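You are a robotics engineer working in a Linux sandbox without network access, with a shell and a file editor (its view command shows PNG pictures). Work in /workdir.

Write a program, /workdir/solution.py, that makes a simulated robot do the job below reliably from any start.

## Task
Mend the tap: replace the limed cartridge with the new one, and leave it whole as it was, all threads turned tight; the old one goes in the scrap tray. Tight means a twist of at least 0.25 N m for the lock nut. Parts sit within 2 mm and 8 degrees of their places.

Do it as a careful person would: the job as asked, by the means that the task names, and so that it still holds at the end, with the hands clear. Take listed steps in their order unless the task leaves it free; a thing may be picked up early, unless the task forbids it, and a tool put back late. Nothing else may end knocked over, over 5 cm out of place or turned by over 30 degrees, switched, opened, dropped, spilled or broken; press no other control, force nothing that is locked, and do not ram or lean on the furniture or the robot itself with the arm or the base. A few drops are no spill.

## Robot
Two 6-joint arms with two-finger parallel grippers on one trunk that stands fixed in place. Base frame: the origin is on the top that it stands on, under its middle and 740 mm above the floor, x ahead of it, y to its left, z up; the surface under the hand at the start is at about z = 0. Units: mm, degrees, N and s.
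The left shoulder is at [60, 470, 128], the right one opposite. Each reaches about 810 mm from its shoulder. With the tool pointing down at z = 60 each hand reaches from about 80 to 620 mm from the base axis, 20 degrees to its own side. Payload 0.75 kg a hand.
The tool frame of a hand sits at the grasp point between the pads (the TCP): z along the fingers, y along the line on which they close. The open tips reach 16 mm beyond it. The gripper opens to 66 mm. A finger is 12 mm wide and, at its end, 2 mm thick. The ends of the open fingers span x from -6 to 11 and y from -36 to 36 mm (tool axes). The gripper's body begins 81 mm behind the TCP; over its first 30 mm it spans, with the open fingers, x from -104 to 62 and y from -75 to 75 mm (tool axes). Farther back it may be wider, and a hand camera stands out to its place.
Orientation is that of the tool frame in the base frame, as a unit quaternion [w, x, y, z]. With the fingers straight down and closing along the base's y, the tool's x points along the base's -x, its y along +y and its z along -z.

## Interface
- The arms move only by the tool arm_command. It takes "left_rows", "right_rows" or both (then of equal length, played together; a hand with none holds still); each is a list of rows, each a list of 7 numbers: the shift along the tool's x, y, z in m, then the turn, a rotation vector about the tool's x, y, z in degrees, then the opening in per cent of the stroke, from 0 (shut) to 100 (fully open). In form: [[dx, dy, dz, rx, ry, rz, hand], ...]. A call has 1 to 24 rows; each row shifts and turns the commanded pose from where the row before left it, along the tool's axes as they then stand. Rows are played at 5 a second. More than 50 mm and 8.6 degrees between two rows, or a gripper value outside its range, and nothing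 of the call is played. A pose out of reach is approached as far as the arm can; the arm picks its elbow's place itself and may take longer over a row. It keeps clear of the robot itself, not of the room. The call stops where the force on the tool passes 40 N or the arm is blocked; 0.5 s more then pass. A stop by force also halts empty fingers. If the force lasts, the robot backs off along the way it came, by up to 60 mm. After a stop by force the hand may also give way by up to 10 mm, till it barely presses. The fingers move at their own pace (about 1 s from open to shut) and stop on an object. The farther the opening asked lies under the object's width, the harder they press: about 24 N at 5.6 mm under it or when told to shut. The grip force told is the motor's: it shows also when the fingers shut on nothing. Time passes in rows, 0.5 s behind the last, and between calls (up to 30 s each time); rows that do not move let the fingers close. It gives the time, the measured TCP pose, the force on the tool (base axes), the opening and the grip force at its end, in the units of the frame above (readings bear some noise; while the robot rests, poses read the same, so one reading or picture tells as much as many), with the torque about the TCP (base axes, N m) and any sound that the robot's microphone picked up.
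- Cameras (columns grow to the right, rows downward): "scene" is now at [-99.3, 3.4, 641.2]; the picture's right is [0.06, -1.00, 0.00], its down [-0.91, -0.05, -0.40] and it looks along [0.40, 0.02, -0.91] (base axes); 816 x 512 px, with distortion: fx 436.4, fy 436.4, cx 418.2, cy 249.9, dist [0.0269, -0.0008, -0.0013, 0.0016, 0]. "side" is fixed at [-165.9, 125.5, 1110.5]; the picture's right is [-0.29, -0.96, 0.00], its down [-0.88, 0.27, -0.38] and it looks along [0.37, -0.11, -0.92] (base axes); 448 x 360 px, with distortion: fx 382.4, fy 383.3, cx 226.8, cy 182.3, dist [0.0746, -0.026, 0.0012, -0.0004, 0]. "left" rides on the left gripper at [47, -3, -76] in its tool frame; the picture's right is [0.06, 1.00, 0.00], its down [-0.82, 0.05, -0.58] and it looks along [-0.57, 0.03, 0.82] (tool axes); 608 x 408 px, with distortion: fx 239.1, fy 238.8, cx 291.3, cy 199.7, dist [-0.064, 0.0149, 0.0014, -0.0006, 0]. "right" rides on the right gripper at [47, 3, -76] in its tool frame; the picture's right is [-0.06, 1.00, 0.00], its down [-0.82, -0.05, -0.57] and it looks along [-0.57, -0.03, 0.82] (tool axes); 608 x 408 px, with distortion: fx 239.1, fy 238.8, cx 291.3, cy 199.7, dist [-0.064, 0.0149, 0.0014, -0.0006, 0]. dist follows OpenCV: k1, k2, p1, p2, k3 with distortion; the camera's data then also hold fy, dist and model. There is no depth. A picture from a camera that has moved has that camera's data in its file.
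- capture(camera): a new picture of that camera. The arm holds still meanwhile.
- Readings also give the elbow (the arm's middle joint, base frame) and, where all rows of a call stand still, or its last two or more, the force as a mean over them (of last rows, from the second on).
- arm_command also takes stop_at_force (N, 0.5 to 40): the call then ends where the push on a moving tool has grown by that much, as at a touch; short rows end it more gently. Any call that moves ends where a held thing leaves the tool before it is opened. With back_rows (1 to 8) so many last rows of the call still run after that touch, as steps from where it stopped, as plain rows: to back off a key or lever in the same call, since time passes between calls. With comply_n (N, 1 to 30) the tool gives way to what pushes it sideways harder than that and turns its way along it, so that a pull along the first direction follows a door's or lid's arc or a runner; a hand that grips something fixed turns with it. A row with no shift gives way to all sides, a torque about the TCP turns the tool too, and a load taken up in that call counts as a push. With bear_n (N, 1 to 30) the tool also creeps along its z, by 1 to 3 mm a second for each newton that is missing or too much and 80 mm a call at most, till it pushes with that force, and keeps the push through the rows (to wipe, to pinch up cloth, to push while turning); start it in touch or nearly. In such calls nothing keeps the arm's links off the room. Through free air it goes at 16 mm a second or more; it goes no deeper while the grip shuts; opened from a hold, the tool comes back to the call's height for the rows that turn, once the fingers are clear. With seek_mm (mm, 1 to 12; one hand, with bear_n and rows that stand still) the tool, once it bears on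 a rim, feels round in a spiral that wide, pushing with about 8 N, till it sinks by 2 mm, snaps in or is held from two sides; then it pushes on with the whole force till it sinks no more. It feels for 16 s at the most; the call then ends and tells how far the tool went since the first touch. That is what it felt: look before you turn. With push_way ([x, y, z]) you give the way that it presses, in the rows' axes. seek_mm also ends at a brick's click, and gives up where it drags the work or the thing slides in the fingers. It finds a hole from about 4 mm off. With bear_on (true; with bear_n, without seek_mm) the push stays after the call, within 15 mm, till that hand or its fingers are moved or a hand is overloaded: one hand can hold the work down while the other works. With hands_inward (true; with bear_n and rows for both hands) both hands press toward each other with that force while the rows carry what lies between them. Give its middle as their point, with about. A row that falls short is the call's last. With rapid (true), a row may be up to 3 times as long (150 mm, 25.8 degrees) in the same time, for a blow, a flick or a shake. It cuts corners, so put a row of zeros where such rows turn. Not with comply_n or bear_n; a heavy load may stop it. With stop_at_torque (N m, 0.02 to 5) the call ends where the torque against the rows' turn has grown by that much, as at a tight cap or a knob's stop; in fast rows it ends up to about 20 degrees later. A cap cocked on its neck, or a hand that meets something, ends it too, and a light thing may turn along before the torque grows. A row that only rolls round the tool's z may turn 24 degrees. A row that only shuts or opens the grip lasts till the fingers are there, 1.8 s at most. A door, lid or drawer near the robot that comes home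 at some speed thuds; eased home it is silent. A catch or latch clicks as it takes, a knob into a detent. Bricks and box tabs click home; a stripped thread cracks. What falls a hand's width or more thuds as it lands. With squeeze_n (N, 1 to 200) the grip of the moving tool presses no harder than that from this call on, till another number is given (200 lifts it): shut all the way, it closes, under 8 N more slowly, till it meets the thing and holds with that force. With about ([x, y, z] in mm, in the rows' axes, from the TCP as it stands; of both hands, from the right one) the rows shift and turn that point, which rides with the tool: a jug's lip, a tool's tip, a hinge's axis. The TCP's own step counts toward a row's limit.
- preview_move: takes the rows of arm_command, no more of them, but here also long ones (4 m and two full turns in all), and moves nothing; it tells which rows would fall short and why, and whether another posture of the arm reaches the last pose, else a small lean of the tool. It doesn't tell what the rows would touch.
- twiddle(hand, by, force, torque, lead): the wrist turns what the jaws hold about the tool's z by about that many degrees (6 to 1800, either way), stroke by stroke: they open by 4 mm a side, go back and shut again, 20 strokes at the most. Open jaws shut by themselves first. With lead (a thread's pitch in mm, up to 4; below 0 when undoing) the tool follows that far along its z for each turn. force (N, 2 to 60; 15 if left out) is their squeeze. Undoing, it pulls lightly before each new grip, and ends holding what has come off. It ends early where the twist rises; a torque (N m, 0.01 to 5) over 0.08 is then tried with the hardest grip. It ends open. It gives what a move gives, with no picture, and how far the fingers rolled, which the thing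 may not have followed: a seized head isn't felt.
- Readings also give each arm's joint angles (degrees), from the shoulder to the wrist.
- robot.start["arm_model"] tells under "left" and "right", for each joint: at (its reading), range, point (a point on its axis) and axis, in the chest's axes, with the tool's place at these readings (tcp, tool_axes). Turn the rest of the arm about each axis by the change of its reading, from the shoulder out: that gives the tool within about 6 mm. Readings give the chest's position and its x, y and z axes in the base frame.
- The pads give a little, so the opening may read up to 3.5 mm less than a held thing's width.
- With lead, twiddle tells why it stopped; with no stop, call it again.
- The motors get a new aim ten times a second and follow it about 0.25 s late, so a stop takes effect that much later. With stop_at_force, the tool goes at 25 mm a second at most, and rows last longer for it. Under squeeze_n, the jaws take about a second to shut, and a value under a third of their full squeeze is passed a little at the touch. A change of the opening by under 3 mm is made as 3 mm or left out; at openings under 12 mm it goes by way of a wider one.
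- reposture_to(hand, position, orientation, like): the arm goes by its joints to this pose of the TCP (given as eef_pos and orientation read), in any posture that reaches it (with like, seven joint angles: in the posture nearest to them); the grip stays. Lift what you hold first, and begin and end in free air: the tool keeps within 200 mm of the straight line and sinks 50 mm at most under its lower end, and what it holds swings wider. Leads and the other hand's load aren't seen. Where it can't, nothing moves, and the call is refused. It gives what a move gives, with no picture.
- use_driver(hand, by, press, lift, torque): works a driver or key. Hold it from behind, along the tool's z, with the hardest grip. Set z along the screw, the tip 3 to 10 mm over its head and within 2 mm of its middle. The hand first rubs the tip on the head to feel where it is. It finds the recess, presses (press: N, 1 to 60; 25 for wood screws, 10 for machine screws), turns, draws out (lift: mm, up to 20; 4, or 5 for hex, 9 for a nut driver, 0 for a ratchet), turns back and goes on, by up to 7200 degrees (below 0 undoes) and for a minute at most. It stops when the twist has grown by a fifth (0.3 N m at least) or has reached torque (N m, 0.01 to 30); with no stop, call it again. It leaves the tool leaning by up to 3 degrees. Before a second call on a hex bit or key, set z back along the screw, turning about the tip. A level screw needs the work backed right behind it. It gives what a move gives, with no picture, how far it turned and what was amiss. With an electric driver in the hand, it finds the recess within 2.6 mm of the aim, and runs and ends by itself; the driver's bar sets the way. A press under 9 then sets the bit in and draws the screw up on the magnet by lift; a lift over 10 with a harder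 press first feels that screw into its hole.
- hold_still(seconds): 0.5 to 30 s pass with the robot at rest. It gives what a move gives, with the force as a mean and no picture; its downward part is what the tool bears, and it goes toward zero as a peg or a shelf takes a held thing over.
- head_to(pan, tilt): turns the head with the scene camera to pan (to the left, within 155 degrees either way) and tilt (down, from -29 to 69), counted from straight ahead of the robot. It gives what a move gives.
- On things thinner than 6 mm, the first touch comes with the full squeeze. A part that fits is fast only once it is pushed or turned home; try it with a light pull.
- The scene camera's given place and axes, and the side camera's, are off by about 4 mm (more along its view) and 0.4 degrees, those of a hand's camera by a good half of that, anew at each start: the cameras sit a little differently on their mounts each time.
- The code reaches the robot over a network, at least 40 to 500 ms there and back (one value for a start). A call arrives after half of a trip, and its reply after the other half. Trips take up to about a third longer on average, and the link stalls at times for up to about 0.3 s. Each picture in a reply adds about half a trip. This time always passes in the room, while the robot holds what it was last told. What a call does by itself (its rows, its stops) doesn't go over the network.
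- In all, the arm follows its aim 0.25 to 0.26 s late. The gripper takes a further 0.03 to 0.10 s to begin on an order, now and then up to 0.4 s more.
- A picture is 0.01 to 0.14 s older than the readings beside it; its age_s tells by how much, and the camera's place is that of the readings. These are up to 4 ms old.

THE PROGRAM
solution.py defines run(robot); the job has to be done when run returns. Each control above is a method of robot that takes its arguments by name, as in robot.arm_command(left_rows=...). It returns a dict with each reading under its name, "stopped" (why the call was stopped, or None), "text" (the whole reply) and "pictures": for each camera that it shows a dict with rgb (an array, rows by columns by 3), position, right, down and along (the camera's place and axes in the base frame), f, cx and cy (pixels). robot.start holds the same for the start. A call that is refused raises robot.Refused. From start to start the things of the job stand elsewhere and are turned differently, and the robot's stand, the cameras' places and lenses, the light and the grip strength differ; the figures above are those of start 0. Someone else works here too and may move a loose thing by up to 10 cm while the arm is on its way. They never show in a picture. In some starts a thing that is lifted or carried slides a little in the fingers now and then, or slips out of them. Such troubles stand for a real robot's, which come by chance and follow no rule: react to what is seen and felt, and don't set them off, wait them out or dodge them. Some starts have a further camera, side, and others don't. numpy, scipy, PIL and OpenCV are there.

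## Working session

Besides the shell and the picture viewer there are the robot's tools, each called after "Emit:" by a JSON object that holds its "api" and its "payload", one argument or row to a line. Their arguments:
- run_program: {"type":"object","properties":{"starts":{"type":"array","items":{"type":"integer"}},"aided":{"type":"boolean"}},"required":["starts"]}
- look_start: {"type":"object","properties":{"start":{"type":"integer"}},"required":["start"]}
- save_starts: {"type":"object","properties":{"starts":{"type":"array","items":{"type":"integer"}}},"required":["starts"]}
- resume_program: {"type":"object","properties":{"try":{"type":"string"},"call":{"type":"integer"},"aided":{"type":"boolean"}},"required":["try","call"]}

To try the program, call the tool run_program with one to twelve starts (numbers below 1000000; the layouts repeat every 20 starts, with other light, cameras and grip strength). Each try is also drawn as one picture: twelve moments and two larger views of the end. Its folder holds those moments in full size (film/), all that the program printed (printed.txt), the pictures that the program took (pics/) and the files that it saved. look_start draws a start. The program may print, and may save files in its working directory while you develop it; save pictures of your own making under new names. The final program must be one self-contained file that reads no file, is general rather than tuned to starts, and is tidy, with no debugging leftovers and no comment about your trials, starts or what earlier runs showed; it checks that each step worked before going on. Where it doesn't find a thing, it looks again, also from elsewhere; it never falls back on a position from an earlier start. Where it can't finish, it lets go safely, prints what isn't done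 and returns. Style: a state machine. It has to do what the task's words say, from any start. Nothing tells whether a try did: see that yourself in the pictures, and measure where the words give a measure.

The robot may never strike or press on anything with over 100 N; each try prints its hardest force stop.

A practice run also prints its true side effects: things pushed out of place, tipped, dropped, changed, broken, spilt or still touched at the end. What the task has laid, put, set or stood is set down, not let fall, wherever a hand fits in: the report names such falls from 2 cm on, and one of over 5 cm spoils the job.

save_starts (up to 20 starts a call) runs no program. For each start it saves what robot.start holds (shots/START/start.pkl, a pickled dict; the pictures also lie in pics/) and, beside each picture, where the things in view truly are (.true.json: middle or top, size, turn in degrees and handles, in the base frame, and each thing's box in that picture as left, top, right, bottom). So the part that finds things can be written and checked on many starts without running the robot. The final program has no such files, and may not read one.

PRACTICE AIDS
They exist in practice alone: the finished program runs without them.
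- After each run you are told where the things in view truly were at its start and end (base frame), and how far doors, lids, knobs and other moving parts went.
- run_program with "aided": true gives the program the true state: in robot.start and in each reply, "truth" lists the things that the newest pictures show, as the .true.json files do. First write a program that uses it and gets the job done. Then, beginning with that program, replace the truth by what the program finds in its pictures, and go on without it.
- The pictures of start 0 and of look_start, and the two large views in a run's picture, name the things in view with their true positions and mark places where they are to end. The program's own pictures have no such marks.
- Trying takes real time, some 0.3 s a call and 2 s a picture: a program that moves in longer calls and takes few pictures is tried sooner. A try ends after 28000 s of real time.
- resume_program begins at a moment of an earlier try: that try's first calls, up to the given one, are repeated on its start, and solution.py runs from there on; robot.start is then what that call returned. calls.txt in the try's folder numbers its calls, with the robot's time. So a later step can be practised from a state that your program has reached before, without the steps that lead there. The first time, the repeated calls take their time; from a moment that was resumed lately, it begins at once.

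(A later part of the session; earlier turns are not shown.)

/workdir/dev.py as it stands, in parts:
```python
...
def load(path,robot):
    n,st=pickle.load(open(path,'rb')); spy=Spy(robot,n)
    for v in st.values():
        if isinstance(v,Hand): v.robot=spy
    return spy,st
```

```bash
cd /workdir && sed -n 331,711p src/f_job.py
```

```text
        """Open, roll the wrist to that angle and take the nut again."""
        hand, nut = self.hand, self.nut
        goal = self.wrist_at(angle, foot + nut.grip)
        if hand.position[2] < goal[2, 3] + 20:
            hand.grip(nut.width + 18)
            hand.roll(-np.sign(hand.arm.axes[5, 2]) * (angle - hand.q[5]), 23)
        self.reach_round(nut, goal)
        self.close_on(nut, self.axis @ frame(foot * UP))

    def unscrew(self):
        """Turn the lock nut off its thread in strokes of the wrist."""
        hand, nut = self.hand, self.nut
        self.find_axis(self.new if self.new.place == "tap" else self.old)
        for stroke in range(5):
            self.regrip_nut(WRIST_SWING * -np.sign(hand.arm.axes[5, 2]), min(nut.seat + stroke, THREAD_START))
            if stroke == 0:
                hand.roll(-40, 4)
            hand.roll(-2 * WRIST_SWING + 40 * (stroke == 0), 16)
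        hand.grip(nut.width + 18)
        nut.pose, self.threaded = self.axis @ frame(THREAD_START * UP), False
        return self.pull

    def hover(self, place, yaw, aside=-26):
        """Bring the hand's camera over or beside a place. Returns the picture, or None if there is no way to."""
        hand = self.hand
        hand.grip(STROKE)
        ways = itertools.product((-26, 0, 40, 90), TURNS)
        for back, turn in sorted(ways, key=lambda way: 2 * abs(way[0] - aside) + abs(way[1])):
            q = hand.joints_leaning(pointing_down([*place[:2], TRAVEL], yaw + turn) @ frame([back, 0, 0]))
            if q is None or abs(q[5]) > ROLL_LIMIT:
                continue
            goal = hand.arm.pose(q + hand.offsets)
            _, down, ahead = apply(inv(goal @ hand.mount), place)
            if abs(down) < 0.66 * ahead and self.table.room_for_hand(goal, STROKE) > 12:
                try:
                    hand.travel(goal)
                except Trouble:
                    return None
                return hand.look()
        return None

    def hints(self, view, part):
        """Places anywhere in the picture where the part may be, the likeliest first."""
        def free_at(z):
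            return lambda spots: self.table.gap(spots + z * UP, part) > 3

        below = at_height(self.hand.pose, 0)[:3, 3]
        places = [find_blue_cartridge(view, below, 170, free_at(8))] if part is self.new else []
        places += [glimpse(view, form, below, free_at(15)) for form in part.forms[part is self.new:]]
        return [place * [1, 1, 0] for place in places if place is not None]

    def locate(self, part):
        """A part's pose on the table: look where it was last seen, else round about, and from several sides."""
        hand, usual = self.hand, yaw_of(part.pose)
        places = [(part.pose[:3, 3] * [1, 1, 0] + [x, y, 0], usual + 180) for x, y in SEARCH_ROUND]
        hinted, forms = [], part.forms if self.failures else [part.form]
        while places:
            place, yaw = places.pop(0)
            view = self.hover(place, yaw, 40 if any(form.handle > 0 for form in forms) else -26)
            if view is None:
                continue
            form, pose = identify(view, forms, turned(place, usual), hand.doubt) or (None, None)
            if form is not None and (form.dots or len(forms) == 1 or self.table.is_free_for(part, form, pose)):
                part.form = form
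                return pose
            forms, fresh = part.forms, []
            for hint in self.hints(view, part):
                looks = sum(norm(hint - other) < 25 for other in hinted)
                if looks < 3 and all(norm(hint - other) > 12 for other, _ in fresh):
                    fresh.append((hint, yaw_of(hand.pose) + (75 if looks else 0)))
            hinted += [hint for hint, _ in fresh]
            places = fresh + places
        self.change_hands(self.other_hand)
        raise Trouble(f"the {part.name} is not to be found")

    def best_grasp(self, part, opening):
        """The usual grasp on a part, or one that is turned or leans as far as it takes to have room and reach."""
        options = []
        for turn, lean in itertools.product(range(-170, 181, 10), (0, 12, -12, 24, -24)):
            if part.handle and abs(unit(turn)[1]) > (0.1 if part.tipped == 90 else 0.7):
                continue
            grasp = part.grasp(turn, lean)
            room = self.table.room_for_hand(part.pose @ grasp, opening, part)
            eye = (frame(45 * UP) @ grasp @ self.hand.mount)[:3, 3]
            hidden = self.table.gap(apply(part.pose, np.linspace(part.height * UP, eye, 8)), part).min() < 5
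            regrasp = lean != 0 or (bool(part.dots) and abs(turn) > 20)
            cost = abs(turn) / 10 + 0.8 * abs(lean) + 10 * regrasp + 30 * hidden + 6 * max(0, 9 - room)
            options.append((cost, grasp))
        for _, grasp in sorted(options, key=lambda option: option[0]):
            if self.hand.reaches(part.pose @ grasp):
                return grasp
        self.change_hands(self.other_hand)
        raise Trouble(f"the {part.name} is out of reach")

    def look_again(self, part, reach):
        """From close above, see that a part is still where it was, and better its pose."""
        view = self.hand.look()
        pose = sight(view, view.pose, part, part.pose, reach, 2 + self.hand.doubt)
        if pose is None or abs(wrap(yaw_of(pose) - yaw_of(part.pose))) > 25:
            raise Trouble(f"the {part.name} is no longer where it was")
        part.pose = pose

    def fetch(self):
        """Find a part on the table and pick it up; a fallen one so that it can be stood up, if there is room to."""
        hand, part = self.hand, self.part
        part.pose = self.locate(part)
        if part is self.old and box_distance(apply(inv(self.table.tray), part.pose[:3, 3]), TRAY_HALF) < -10:
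            return self.check_tray
        opening = min(STROKE, part.width + 18)
        to_right = part.tipped and part is not self.old and hand is self.worker and all(
            hand.reaches(pose) and self.table.room_for_hand(pose, opening, part) > 4
            for pose in part.pose @ part.righting())
        grasp = part.righting()[0] if to_right else self.best_grasp(part, opening)

        def over(lift):
            return part.pose @ frame(lift * UP) @ grasp

        def come_down(lift):
            if not hand.feel(over(lift), step=min(lift, 15)):
                raise Trouble(f"something is in the way to the {part.name}")

        high = max(part.height + TIPS + 22 - part.grip, 45)
        hand.travel(over(high))
        come_down(high)
        self.look_again(part, 8 + hand.doubt)
        hand.grip(opening)
        come_down(part.height + TIPS + 4 - part.grip)
        self.look_again(part, 3 + hand.doubt / 2)
        come_down(7)
        goal = over(0)[:3, 3]
        hand.lower(goal - 12 * UP * (part.height < TIPS))
        if hand.position[2] > goal[2] + 2 + hand.doubt:
            raise Trouble(f"the fingers ran into the {part.name}")
        self.close_on(part, part.pose)
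        hand.load, part.place = part, "hand"
        if to_right:
            return self.turn_over
        self.step_clear(part)
        hand.rise()
        return self.choose

    def swing(self, spot, *stations):
        """Take the pads through stations (x, z, lean) over a spot, from the first of them, where they are."""
        way = np.vstack([np.linspace(start, end, 2 + int(abs(start[2] - end[2]) / 8))[1:]
                         for start, end in zip(stations, stations[1:])])
        if self.hand.move(*(spot @ pads_at(*station) for station in way), step=6):
            raise Trouble(f"there is no room to turn the {self.part.name} over")

    def turn_over(self):
        """Swing the wrist round a fallen part and set it down; take it anew till it stands as it should."""
        hand, part = self.hand, self.part
        while True:
            spot, way, (x, _, lean) = part.pose, part.swing, part.swing[-1]
            self.swing(spot, (0, part.grip - PADS[2], way[0][2]), *way)
            hand.lower(apply(spot, [x, 0, 0]), PADS)
            part.form, part.place, hand.load = part.forms[part.forms.index(part.form) - 1], "table", None
            part.pose, low = spot @ frame([x, 0, 0]), apply(inv(spot) @ hand.pose, PADS)[2]
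            hand.grip(hand.width + 12)
            if not part.tipped:
                break
            self.swing(spot, (x, low, lean), *reversed(way))
            hand.lower(apply(part.pose, (part.grip - PADS[2]) * UP), PADS)
            self.close_on(part, part.pose)
            hand.load, part.place = part, "hand"
        self.swing(spot, (x, low, lean), (x, low + 20, lean), (x, low + 50, 0))
        part.pose = self.locate(part)
        if part.tipped:
            raise Trouble(f"the {part.name} has not stayed upright")
        return self.choose

    def step_clear(self, part):
        """Draw a part that was just taken from beside or under its neighbour."""
        def room(shift):
            return self.table.gap(apply(part.pose, circle(part.radius, 20.0, 24)) + shift).min()

        if room(0) < 6:
            shift = max((9 * unit(angle) for angle in range(0, 360, 20)), key=room)
            self.hand.move(shifted(self.hand.pose, shift + 3 * UP), step=3)

    # ------------------------------------------------------------ putting parts away

    def measure_held(self, part):
        """See how the part sits in the fingers. Returns whether it was made out."""
        if part.tipped:
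            return False
        hand = self.hand
        view = hand.look()
        lean = math.degrees(math.atan2(-part.held[0, 2], -part.held[2, 2]))
        guess = frame(part.held[:3, 3], rot([0, lean, 0]) @ np.diag([1.0, -1, -1]))
        if part.dots:
            pose = (sight_cartridge if part is self.new else sight_dots)(view, hand.mount, part, guess, 10, 6)
        else:
            pose = sight_round(view, hand.mount, part, guess, 5, 4, tilts=(0, -6, 6, -12, 12))
        if pose is None or abs(apply(pose, part.grip * UP)[1]) > 4 or (part.dots and turn_between(pose, part.held) > 35):
            return False
        turn = heading(part.held[:3, 0])
        part.held = pose if part.dots or abs(turn) > 25 else pose @ turned((0, 0, 0), -turn)
        return True

    def set_down(self, spot):
        """Stand the held part on a spot, and let go."""
        hand = self.hand
        part = hand.load
        goal = spot @ inv(part.held)
        if not hand.reaches(goal):
            goal = spot @ inv(frame(part.held[:3, 3], np.diag([1.0, -1, -1])))
        hand.travel(goal)
        if hand.feel(shifted(goal, (7 + hand.doubt) * UP), step=12):
            hand.lower(spot[:3, 3] - (12 + 1.5 * hand.doubt) * UP, part.held[:3, 3])
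        if self.foot() > spot[2, 3] + min(part.height, SLIDE) + 1.5 * hand.doubt:
            self.table.litter.append(spot[:3, 3])
            raise Trouble(f"something lies where the {part.name} was to stand")
        part.pose, part.place, hand.load = at_height(levelled(hand.pose @ part.held), spot[2, 3]), "table", None
        if not part.dots:
            part.pose = turned(part.pose[:3, 3], yaw_of(spot))
        hand.grip(part.width + 18)
        hand.rise()

    def leave_for(self, taker):
        """Stand the held part on a free spot where that hand can take it, and stand it up if it has fallen."""
        hand, part = self.hand, self.part
        grasps = part.righting() if part.tipped and taker is hand else [part.grasp()]
        grips = [(hand, inv(part.held))] + [(taker, grasp) for grasp in grasps]
        self.set_down(self.table.free_spot(part, grips, TURNS if part.tipped or taker is not hand else (0,)))
        self.change_hands(taker)

    def park(self):
        """Stand the held part on the table, for the working hand."""
        self.measure_held(self.part)
        self.leave_for(self.worker)
        if self.part.tipped:
            raise Trouble(f"the {self.part.name} has yet to be stood up")
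        return self.choose

    def landing(self):
        """Where in the tray the hand can stand the cartridge that it holds, or None."""
        hand, part, tray = self.hand, self.old, self.table.tray
        nearer = unit(heading(hand.arm.shoulder - tray[:3, 3]))
        for shift, turn in itertools.product((0, 18), TURNS):
            spot = turned(tray[:3, 3] + shift * nearer + TRAY_FLOOR * UP, yaw_of(self.table.tap) + turn)
            spot = spot @ frame([-0.3 * part.handle, 0, 0])
            goal = spot @ inv(part.held)
            if hand.reaches(shifted(goal, -15 * nearer)) and self.table.room_for_hand(goal, STROKE, "tray") > 20:
                return spot
        return None

    def scrap(self):
        """Stand the limed cartridge in the tray, or leave it where the other hand can take it."""
        hand, part, table = self.hand, self.old, self.table
        self.measure_held(part)
        for _ in range(4):
            spot = self.landing()
            if spot is None:
                self.leave_for(self.other_hand)
                self.relays += 1
                if self.relays > 2:
                    raise Trouble("neither hand reaches the tray")
                return self.choose
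            hand.travel(spot @ inv(part.held))
            tray = find_tray(hand.look(), spot[:3, 3], 130)
            if tray is None:
                self.look_for_tray()
                continue
            moved = norm((tray[:3, 3] - table.tray[:3, 3])[:2])
            if moved < 12 + 1.5 * hand.doubt:
                self.set_down(spot)
                return self.check_tray
            table.tray = tray
        raise Trouble("the tray is not to be found")

    def check_tray(self):
        """Look into the tray for the limed cartridge."""
        hand, table = self.hand, self.table
        view = self.hover(table.tray[:3, 3], yaw_of(hand.pose)) or hand.look()
        tray = find_tray(view, table.tray[:3, 3], 130)
        if tray is None:
            self.look_for_tray()
            raise Trouble("the tray is not where it was")
        table.tray = tray
        if not something_in(view, tray):
            raise Trouble("the limed cartridge is not in the tray")
        self.old.place = "tray"
        return self.choose

    def look_for_tray(self):
        self.stand_aside(self.hand)
        tray = find_tray(View(self.robot.capture(camera="scene")["pictures"]["scene"]), [250, 0], 400)
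        if tray is not None:
            self.table.tray = tray

    def change_hands(self, hand):
        if hand is not self.hand:
            self.stand_aside(self.hand)
            self.hand = hand

    # ------------------------------------------------------------ putting parts on

    def foot(self):
        """How high the held part's foot is."""
        return (self.hand.pose @ self.part.held)[2, 3]

    def fit(self):
        """Lower the held part on to the tap, feeling for the way where it catches."""
        hand, part = self.hand, self.part
        hand.travel(self.seated(part) @ part.grasp())
        if not self.measure_held(part) or tilt_of(part.held) > 9 or abs(wrap(heading(part.held[:3, 0]))) > 28:
            self.park()
            raise Trouble(f"the {part.name} has to be taken anew")
        rest = THREAD_START if part is self.nut else part.seat
        point, axis = part.held[:3, 3], self.axis[:3, 3]
        hand.travel(self.seated(part) @ inv(part.held))
        for over in (25, 9):
            if self.foot() > part.catch + over + 2:
                hand.feel(self.axis @ frame((part.catch + over) * UP) @ inv(part.held), step=5)
        hand.lower(axis + (part.catch + 2) * UP, point)
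        for attempt in range(7):
            twist = 12 if part is self.nut else min(1.5 * attempt, 3 if part is self.lever else 8)
            hand.grope(axis, point, 2 + 0.5 * attempt, twist)
            if self.foot() < part.catch - 2.5:
                hand.lower(axis + (rest - 2) * UP, point)
            if self.foot() < rest + (4.5 if part is self.nut else 2.5):
                break
        else:
            hand.rise()
            if self.failures:
                self.park()
            raise Trouble(f"the {part.name} does not go on")
        if part.dots:
            hand.bear(10 if part is self.lever else 5, 6)
        hand.load, part.pose, part.place = None, self.axis @ frame(max(rest, self.foot()) * UP), "loose on the tap"
        hand.grip(part.width + 16)
        if part is self.nut:
            self.wound = 0.0
            return self.tighten
        return self.inspect

    def inspect(self):
        """The dots show whether the cartridge or the lever is down in its place and turned as it should be."""
        part = self.part
        if part is self.new and not self.find_axis(part):
            raise Trouble("the new cartridge is not in its place")
        if part is self.lever:
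            pose = self.sight_on_tap(part, part.seat)
            if pose is None or pose[2, 3] > part.seat + 3 or abs(wrap(yaw_of(pose) - yaw_of(self.axis))) > 7:
                raise Trouble("the lever is not in its place")
        part.place, part.pose = "tap", None
        return self.choose

    def twist(self, by):
        """Roll the wrist a little, and read the twist that then stands."""
        self.hand.send([[0, 0, 0, 0, 0, by]] + [[0] * 6] * 3)
        return self.hand.moment[2]

    def tighten(self):
        """Screw the lock nut down in strokes of the wrist, till the twist shows that it is tight."""
        hand, nut = self.hand, self.nut
        start = WRIST_SWING * np.sign(hand.arm.axes[5, 2])
        self.threaded, idle = True, []
        for stroke in range(8):
            self.regrip_nut(start, max(THREAD_START - self.wound / 270, nut.seat))
            stopped = hand.roll(2 * WRIST_SWING - 36, 12, bear_n=2, stop_at_torque=0.25)
            self.wound += abs(hand.q[5] - start)
            if not stopped:
                idle.append(self.twist(3))
                continue
            friction, twists = np.clip(np.median(idle or [0.1]), 0.0, 0.25), [0.0]
            while len(twists) < 13 and twists[-1] < TIGHT:
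                twists.append(self.twist(3) - friction)
            if twists[-1] < TIGHT and np.median(twists[-5:]) < TIGHT_AT_LEAST:
                continue
            self.twist(-2)
            hand.grip(nut.width + 18)
            if self.wound < THREAD_LENGTH:
                break
            nut.place, nut.pose = "tap", None
            return self.choose
        raise Trouble("the lock nut does not screw home")


def run(robot):
    Job(robot).run()
```

```bash
cd /workdir && python3 - <<'E'
import json,glob
for s in range(20):
    t=json.load(open(glob.glob(f'shots/{s}/pics/*scene.true.json')[0]))
    th=t if isinstance(t,list) else t.get('things',t)
    d={x['name']:x for x in th}
    if s==0:
        for k,v in d.items(): print(k,{a:b for a,b in v.items() if a not in('name',)})
    def p(k): 
        v=d.get(k); 
        if v is None: return None
        return [round(c) for c in (v.get('middle') or v.get('top'))], v.get('turn')
    print(s,[ (k[:7],p(k)) for k in d if k.startswith(('leaf','tap','scrap','new'))])
E
cat lg.sh; cat x_any.py; cat ed1.py
```

```text
cartridge {'centre': [274.0, 257.0, 40.0], 'size': [35.0, 35.0, 80.0], 'yaw': 58.0, 'tilt': 19, 'foot_top_z': [-5.0, 85.0], 'box': [263, 160, 296, 204]}
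dome cover {'centre': [238.0, 170.0, 95.0], 'size': [54.0, 54.0, 38.0], 'yaw': -90.0, 'tilt': 0, 'foot_top_z': [76.0, 115.0], 'box': [299, 167, 339, 206]}
tap lever {'centre': [204.0, 170.0, 132.0], 'size': [44.0, 111.0, 33.0], 'yaw': -90.0, 'tilt': 3, 'foot_top_z': [112.0, 151.0], 'box': [294, 154, 331, 224]}
scrap tray {'top': [226.0, -127.0, 4.0], 'size': [136.0, 116.0], 'yaw': -107.0}
toilet roll {'centre': [418.0, -450.0, 49.0], 'size': [110.0, 95.0, 98.0], 'yaw': -11.0, 'tilt': 0, 'foot_top_z': [0.0, 98.0], 'box': [655, 77, 758, 167]}
leaflet {'centre': [485.0, 219.0, 133.0], 'size': [420.0, 193.0, 265.0], 'yaw': -103.0, 'tilt': 0, 'foot_top_z': [0.0, 265.0], 'box': [175, -18, 443, 164]}
#!/bin/bash
# lg.sh run start [pattern-from] [lines]: brief log
if [ -z "$2" ]; then for f in /workdir/runs/$1_*/out.txt; do echo "## $f"; grep -a '^==\|^!!' $f | sed 's/== //g;s/(call //g;s/, t=.*//;s/pressure //;s/ cover//;s/lock //;s/ cartridge//;s/TROUBLE Trouble//' | cut -c1-90 | tr '\n' ';' ; echo; done
else awk -v p="$3" '$0 ~ p {f=1} f' /workdir/runs/$1_start$2/out.txt | head -${4:-60} | cut -c1-${5:-175}; fi
# practice only: lets chosen parts go at a random row of their way
import random
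ANY = dict(rng=None, left={})
CARRIES = [('lever','table'),('dome cover','table'),('lock nut','table'),('pressure ring','table'),('limed cartridge','tray'),('new cartridge','tap'),('pressure ring','tap'),('lock nut','tap'),('dome cover','tap'),('lever','tap')]
_send2 = Hand.send
def send2(h, rows, **o):
    if h.load is not None and JOB.plan and 'bear_n' not in o and 'opening' not in o:
        if ANY['rng'] is None:
            ANY['rng'] = rng = random.Random(int(JOB.axis[0, 3] * 1000) + SEED)
            if not RESUME: ANY['left'] = {c: rng.randint(1, 30) for c in rng.sample(CARRIES, COUNT)}
        key = (h.load.name, JOB.plan[0][1])
        if key in ANY['left']:
            k = ANY['left'][key]
            if k <= len(rows):
                del ANY['left'][key]; w = 100 * min(66, h.width + 5) / 66
                rs = [[*map(float, r), 0.0 if i < k else w] for i, r in enumerate(rows[:k + 2])][:22]
                h.read(h.robot.arm_command(**{f'{h.side}_rows': rs + [[0] * 6 + [w]] * 2}))
                h.lead = h.felt_lead(); log('!! DROP', h.load.name, pp(h.pose))
                raise Slip(f'dropped {key} at {rel(h.position).round()}')
            ANY['left'][key] -= len(rows)
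    return _send2(h, rows, **o)
Hand.send = send2
SEED, COUNT = 0, 3
import re
def sub(path, old, new, count=1):
    s = open(path).read()
    assert s.count(old) >= 1, (path, old)
    assert count != 1 or s.count(old) == 1, (path, old, s.count(old))
    open(path, 'w').write(s.replace(old, new))
H, J, P, T = 'src/c_hand.py', 'src/f_job.py', 'src/d_parts.py', 'src/e_table.py'Traceback (most recent call last):
  File "<stdin>", line 12, in <module>
  File "<stdin>", line 11, in p
TypeError: 'NoneType' object is not iterable
```

```bash
cd /workdir && python3 - <<'E'
import json,glob,numpy as np
for s in range(20):
    t=json.load(open(glob.glob(f'shots/{s}/pics/*scene.true.json')[0]))
    th=t if isinstance(t,list) else t.get('things',t)
    d={x['name']:x for x in th}
    tap=np.array(d['dome cover']['centre'])
    def p(k): 
        v=d.get(k); 
        if v is None: return None
        return (np.array(v.get('centre') or v.get('top'))-tap)[:2].astype(int).tolist(), int(v.get('yaw'))
    print(s,tap[:2],[ (k[:7],p(k)) for k in d if k.startswith(('leaf','scrap','cartr'))])
E
```

```text
0 [238. 170.] [('cartrid', ([36, 87], 58)), ('scrap t', ([-12, -297], -107)), ('leaflet', ([247, 49], -103))]
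1 [238. 120.] [('cartrid', ([38, 135], -128)), ('scrap t', ([9, -225], -116)), ('leaflet', ([231, 12], -85))]
2 [388.  70.] [('cartrid', ([-118, 46], -53)), ('scrap t', ([-133, -150], -121)), ('leaflet', ([247, -56], -91))]
3 [338. 120.] [('cartrid', ([-139, 35], 49)), ('scrap t', ([-89, -267], -61)), ('leaflet', ([226, -52], -98))]
4 [338.  20.] [('cartrid', ([76, 107], 58)), ('scrap t', ([-102, -178], -121)), ('leaflet', ([268, -18], -101))]
5 [238. 170.] [('cartrid', ([-93, 48], 123)), ('scrap t', ([-87, -280], -93)), ('leaflet', ([230, 16], -97))]
6 [188.  70.] [('cartrid', ([-94, 126], -95)), ('scrap t', ([-97, -278], -79)), ('leaflet', ([236, -71], -81))]
7 [288. 120.] [('cartrid', ([-93, 152], -146)), ('scrap t', ([-69, -217], -109)), ('leaflet', ([235, 4], -98))]
8 [188.  70.] [('cartrid', ([105, 93], 29)), ('scrap t', ([-167, -250], -129)), ('leaflet', ([255, 32], -90))]
9 [238. 170.] [('cartrid', ([102, -54], 75)), ('scrap t', ([-7, -189], -109)), ('leaflet', ([291, -54], -87))]
10 [338. 170.] [('cartrid', ([-98, -27], 48)), ('scrap t', ([-171, -243], -87)), ('leaflet', ([229, -64], -86))]
11 [338.  20.] [('cartrid', ([6, 85], -157)), ('scrap t', ([-61, -203], -122)), ('leaflet', ([207, -16], -72))]
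12 [238. 120.] [('cartrid', ([-156, 95], 89)), ('scrap t', ([-70, -230], -97)), ('leaflet', ([269, 11], -102))]
13 [338. 120.] [('cartrid', ([-117, 154], -34)), ('scrap t', ([-166, -179], -84)), ('leaflet', ([213, -47], -93))]
14 [338. 170.] [('cartrid', ([62, -121], -55)), ('scrap t', ([-131, -179], -116)), ('leaflet', ([251, 63], -97))]
15 [238.  20.] [('cartrid', ([-49, 85], 149)), ('scrap t', ([-32, -178], -127)), ('leaflet', ([239, 101], -104))]
16 [288.  20.] [('cartrid', ([15, 142], 114)), ('scrap t', ([-80, -281], -78)), ('leaflet', ([232, -56], -111))]
17 [288. 170.] [('cartrid', ([-81, 210], -162)), ('scrap t', ([-94, -185], -96)), ('leaflet', ([212, 51], -93))]
18 [288. 220.] [('cartrid', ([24, 139], -54)), ('scrap t', ([-4, -313], -127)), ('leaflet', ([257, 64], -75))]
19 [288.  20.] [('cartrid', ([-72, 89], -117)), ('scrap t', ([-114, -224], -102)), ('leaflet', ([283, 96], -86))]
```

```bash
cd /workdir && ./lg.sh 053 | cut -c1-900
```

```text
## /workdir/runs/053_start20/out.txt
look_round lever 0;survey lever 0;pull lever 24;park lever 32;pull dome 45;park dome 55;unscrew nut 67;pull nut 109;!! DROP nut [-3.2 3.4 173.3][0.3 1.3] y178.8;!! TROUBLE Slip dropped ('nut', 'table') at [ -3.   3. 173.];after_slip nut 117;search_tap nut 120;pull nut 120;park nut 128;pull ring 139;park ring 153;pull limed 164;scrap limed 173;fetch limed 186;scrap limed 208;check_tray limed 225;fetch new 231;fit new 250;inspect new 271;fetch ring 275;fit ring 298;inspect ring 311;fetch nut 311;fit nut 330;tighten nut 343;fetch dome 384;!! DROP dome [96.8 180.5 75.9][0.7 -0.3] y-179.7;!! TROUBLE Slip dropped ('dome', 'tap') at [ 97. 180.  76.];after_slip dome 404;search_table dome 407;fetch dome 411;fit dome 429;inspect dome 446;fetch lever 446;fit lever 465;!! DROP lever [-1.6 -1.2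 162.4][-0.1 0.4] y-179.3;!! TROUBLE Slip dropped ('lever', 'tap') at [ -2.  -1. 162.];after_slip lever 471;
## /workdir/runs/053_start21/out.txt
look_round lever 0;survey lever 0;pull lever 24;!! DROP lever [-0.6 0.7 158.][-0.5 0.] y-179.5;!! TROUBLE Slip dropped ('lever', 'table') at [ -1.   1. 158.];after_slip lever 31;search_tap lever 34;pull lever 38;park lever 46;pull dome 59;park dome 69;unscrew nut 81;pull nut 126;park nut 134;!! DROP nut [68.8 240. 183.][1.3 -1.1] y-179.8;!! TROUBLE Slip dropped ('nut', 'table') at [ 69. 240. 183.];after_slip nut 137;search_table nut 140;pull ring 148;park ring 162;pull limed 173;scrap limed 181;!! DROP limed [-31.2 -35.8 185.][0. 0.4] y-125.5;!! TROUBLE Slip dropped ('limed', 'tray') at [-31. -36. 185.];after_slip limed 184;search_table limed 187;!!  the limed is not to be found;recover limed 284;fetch limed 285;!!  the limed is no longer where it was;recover limed 305;fetch limed 307;!!  the limed is out of reach;recover limed 312;fetch limed 313;!!  the limed is no longer where it was;
## /workdir/runs/053_start22/out.txt
look_round lever 0;survey lever 0;pull lever 25;park lever 33;pull dome 46;!!  the fingers ran into the dome;recover dome 50;pull dome 52;park dome 61;unscrew nut 73;pull nut 115;park nut 126;!! DROP nut [-26.2 263. 88.8][0.8 -0.7] y-179.9;!! TROUBLE Slip dropped ('nut', 'table') at [-26. 263.  89.];after_slip nut 130;search_table nut 133;pull ring 137;park ring 151;pull limed 162;scrap limed 171;fetch limed 184;scrap limed 204;check_tray limed 223;fetch new 229;fit new 249;!! DROP new [-2.6 -2.2 179.2][-1.1 0.6] y-160.8;!! TROUBLE Slip dropped ('new', 'tap') at [ -3.  -2. 179.];after_slip new 253;search_tap new 256;search_table new 260;!!  the new is not to be found;recover new 452;fetch new 453;!!  the new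 is out of reach;recover new 509;fetch new 510;!!  the new is no longer where it was;recover new 523;fetch new 525;!!  something is in the way to the new;recover new 533;fetch new 535
## /workdir/runs/053_start23/out.txt
look_round lever 0;survey lever 0;pull lever 24;park lever 33;pull dome 46;!! DROP dome [-1.2 -0.1 122.9][0.4 0.3] y179.3;!! TROUBLE Slip dropped ('dome', 'table') at [ -1.  -0. 123.];after_slip dome 54;search_tap dome 57;pull dome 57;park dome 65;unscrew nut 78;pull nut 129;park nut 137;!! DROP nut [-12.7 240. 92.2][0.9 -0.7] y-179.8;!! TROUBLE Slip dropped ('nut', 'table') at [-13. 240.  92.];after_slip nut 141;search_table nut 144;pull ring 148;park ring 162;pull limed 174;scrap limed 183;fetch limed 195;scrap limed 215;check_tray limed 232;fetch new 238;fit new 257;inspect new 276;fetch ring 280;!! DROP ring [-121.9 -83.4 89.2][-0.5 -1.2] y-179.5;!! TROUBLE Slip dropped ('ring', 'tap') at [-122.  -83.   89.];after_slip ring 303;search_table ring 306;fetch ring 310;fit ring 332;inspect ring 347;fetch nut 347;fit nut 365;tighten nut 379;fetch dome 422;fit dome 441;inspect dome 454;fetc
## /workdir/runs/053_start24/out.txt
look_round lever 0;survey lever 0;pull lever 25;park lever 34;pull dome 44;park dome 54;unscrew nut 66;pull nut 109;park nut 117;pull ring 129;park ring 143;pull limed 155;scrap limed 166;fetch limed 181;scrap limed 205;check_tray limed 225;fetch new 231;fit new 251;!! DROP new [40.6 55.7 178.2][-0.4 0.7] y-102.4;!! TROUBLE Slip dropped ('new', 'tap') at [ 41.  56. 178.];after_slip new 252;search_table new 255;fetch new 283;!!  the new is no longer where it was;recover new 295;fetch new 297;park new 314;!!  the new has yet to be stood up;recover new 326;fetch new 327;turn_over new 344;fetch new 365;fit new 383;inspect new 400;fetch ring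 404;fit ring 426;inspect ring 439;fetch nut 439;fit nut 458;tighten nut 474;fetch dome 525;fit dome 546;!! DROP dome [-16.7 123.9 181.2][0.2 0.1] y-179.3;!! TROUBLE Slip dropped ('dome', 'tap') at [-17. 124. 181.];after_slip dome 547;search_table dome 550
## /workdir/runs/053_start25/out.txt
look_round lever 0;survey lever 0;pull lever 24;park lever 33;!! DROP lever [72.7 133. 182.9][0.4 -0.6] y-179.4;!! TROUBLE Slip dropped ('lever', 'table') at [ 73. 133. 183.];after_slip lever 36;search_table lever 39;pull dome 47;park dome 57;unscrew nut 68;pull nut 106;park nut 114;pull ring 125;park ring 138;pull limed 151;scrap limed 160;fetch limed 175;scrap limed 197;check_tray limed 215;fetch new 221;fit new 241;!! DROP new [-82.3 42.5 180.1][-0.3 0.4] y36.6;!! TROUBLE Slip dropped ('new', 'tap') at [-82.  43. 180.];after_slip new 242;search_table new 245;fetch new 253;park new 277;!!  the new has yet to be stood up;recover new 287;fetch new 288;!!  the new is no longer where it was;recover new 298;fetch new 300;!!  the new is no longer where it was;recover new 313;fetch new 315;!!  the new is no longer where it was;recover new 327;fetch new 329;!!  the new is no longer where it wa
## /workdir/runs/053_start26/out.txt
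look_round lever 0;survey lever 0;pull lever 24;park lever 31;pull dome 44;park dome 53;!! DROP dome [130.6 251.3 182.9][-0.6 -0.6] y179.5;!! TROUBLE Slip dropped ('dome', 'table') at [131. 251. 183.];after_slip dome 56;search_table dome 59;unscrew nut 67;pull nut 114;park nut 122;pull ring 133;park ring 147;pull limed 158;scrap limed 167;fetch limed 180;scrap limed 199;check_tray limed 215;fetch new 221;!! DROP new [-95. 128.3 181.2][0.2 -0.8] y175.0;!! TROUBLE Slip dropped ('new', 'tap') at [-95. 128. 181.];after_slip new 240;search_table new 243;fetch new 251;park new 271;!!  the new has yet to be stood up;recover new 281;fetch new 282;turn_over new 300;fetch new 319;fit new 336;inspect new 355;fetch ring 359;fit ring 380;inspect ring 395;fetch nut 395;fit nut 415;tighten nut 428;fetch dome 485;fit dome 505;inspect dome 523;fetch lever 523;!!  the lever is no longer where it was;recov
## /workdir/runs/053_start27/out.txt
look_round lever 0;survey lever 0;pull lever 24;park lever 33;!! DROP lever [84.6 141.9 184.3][-0.3 -0.7] y-177.7;!! TROUBLE Slip dropped ('lever', 'table') at [ 85. 142. 184.];after_slip lever 36;search_table lever 39;pull dome 47;park dome 56;unscrew nut 67;pull nut 110;park nut 118;pull ring 130;!! DROP ring [-2.8 2.8 183.5][-0.1 1.] y-179.9;!! TROUBLE Slip dropped ('ring', 'table') at [ -3.   3. 183.];after_slip ring 144;search_tap ring 147;pull ring 147;!!  the fingers missed the ring;recover ring 156;pull ring 158;!!  the fingers missed the ring;recover ring 167;pull ring 169;!!  the fingers missed the ring;recover ring 179;pull ring 181;park ring 195;!!  something lies where the ring was to stand;recover ring 202;park ring 203;!!  something lies where the ring was to stand;recover ring 210;park ring 211;!!  something lies where the ring was to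 stand;recover ring 218;park ring 219;
## /workdir/runs/053_start28/out.txt
look_round lever 0;survey lever 0;pull lever 25;park lever 34;pull dome 46;park dome 55;unscrew nut 67;pull nut 110;park nut 118;!! DROP nut [6.5 -38. 187.1][1.1 -1.8] y179.6;!! TROUBLE Slip dropped ('nut', 'table') at [  6. -38. 187.];after_slip nut 121;search_table nut 124;pull ring 132;park ring 146;!! DROP ring [14.7 167.9 140.8][-0. -0.4] y179.7;!! TROUBLE Slip dropped ('ring', 'table') at [ 15. 168. 141.];after_slip ring 150;search_table ring 153;pull limed 157;scrap limed 166;fetch limed 179;!!  the limed is no longer where it was;recover limed 193;fetch limed 195;scrap limed 218;check_tray limed 236;fetch new 241;fit new 260;inspect new 277;fetch ring 281;fit ring 302;!! DROP ring [4.8 55.7 180.][-0.2 0.3] y-179.7;!! TROUBLE Slip dropped ('ring', 'tap') at [  5.  56. 180.];after_slip ring 303;search_table ring 306;fetch ring 314;fit ring 334;inspect ring 347;fetch nut 347;!!  som
## /workdir/runs/053_start29/out.txt
look_round lever 0;survey lever 0;pull lever 24;park lever 32;pull dome 45;park dome 55;unscrew nut 64;pull nut 103;park nut 111;!! DROP nut [145.5 58.4 33.1][0.1 -0.2] y-179.3;!! TROUBLE Slip dropped ('nut', 'table') at [146.  58.  33.];after_slip nut 115;search_table nut 118;pull ring 122;park ring 135;pull limed 146;scrap limed 155;!! DROP limed [-3.3 -61.5 183.][0.5 0.4] y-180.0;!! TROUBLE Slip dropped ('limed', 'tray') at [ -3. -62. 183.];after_slip limed 158;search_table limed 161;fetch limed 185;!!  the limed is no longer where it was;recover limed 206;fetch limed 208;!!  the limed is no longer where it was;recover limed 223;fetch limed 225;!!  the limed is not to be found;recover limed 304;fetch limed 305;!!  the limed is no longer where it was;recover limed 316;fetch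 limed 318;!!  the limed is no longer where it was;recover limed 367;fetch limed 369;!!  the limed is no longer wh
```

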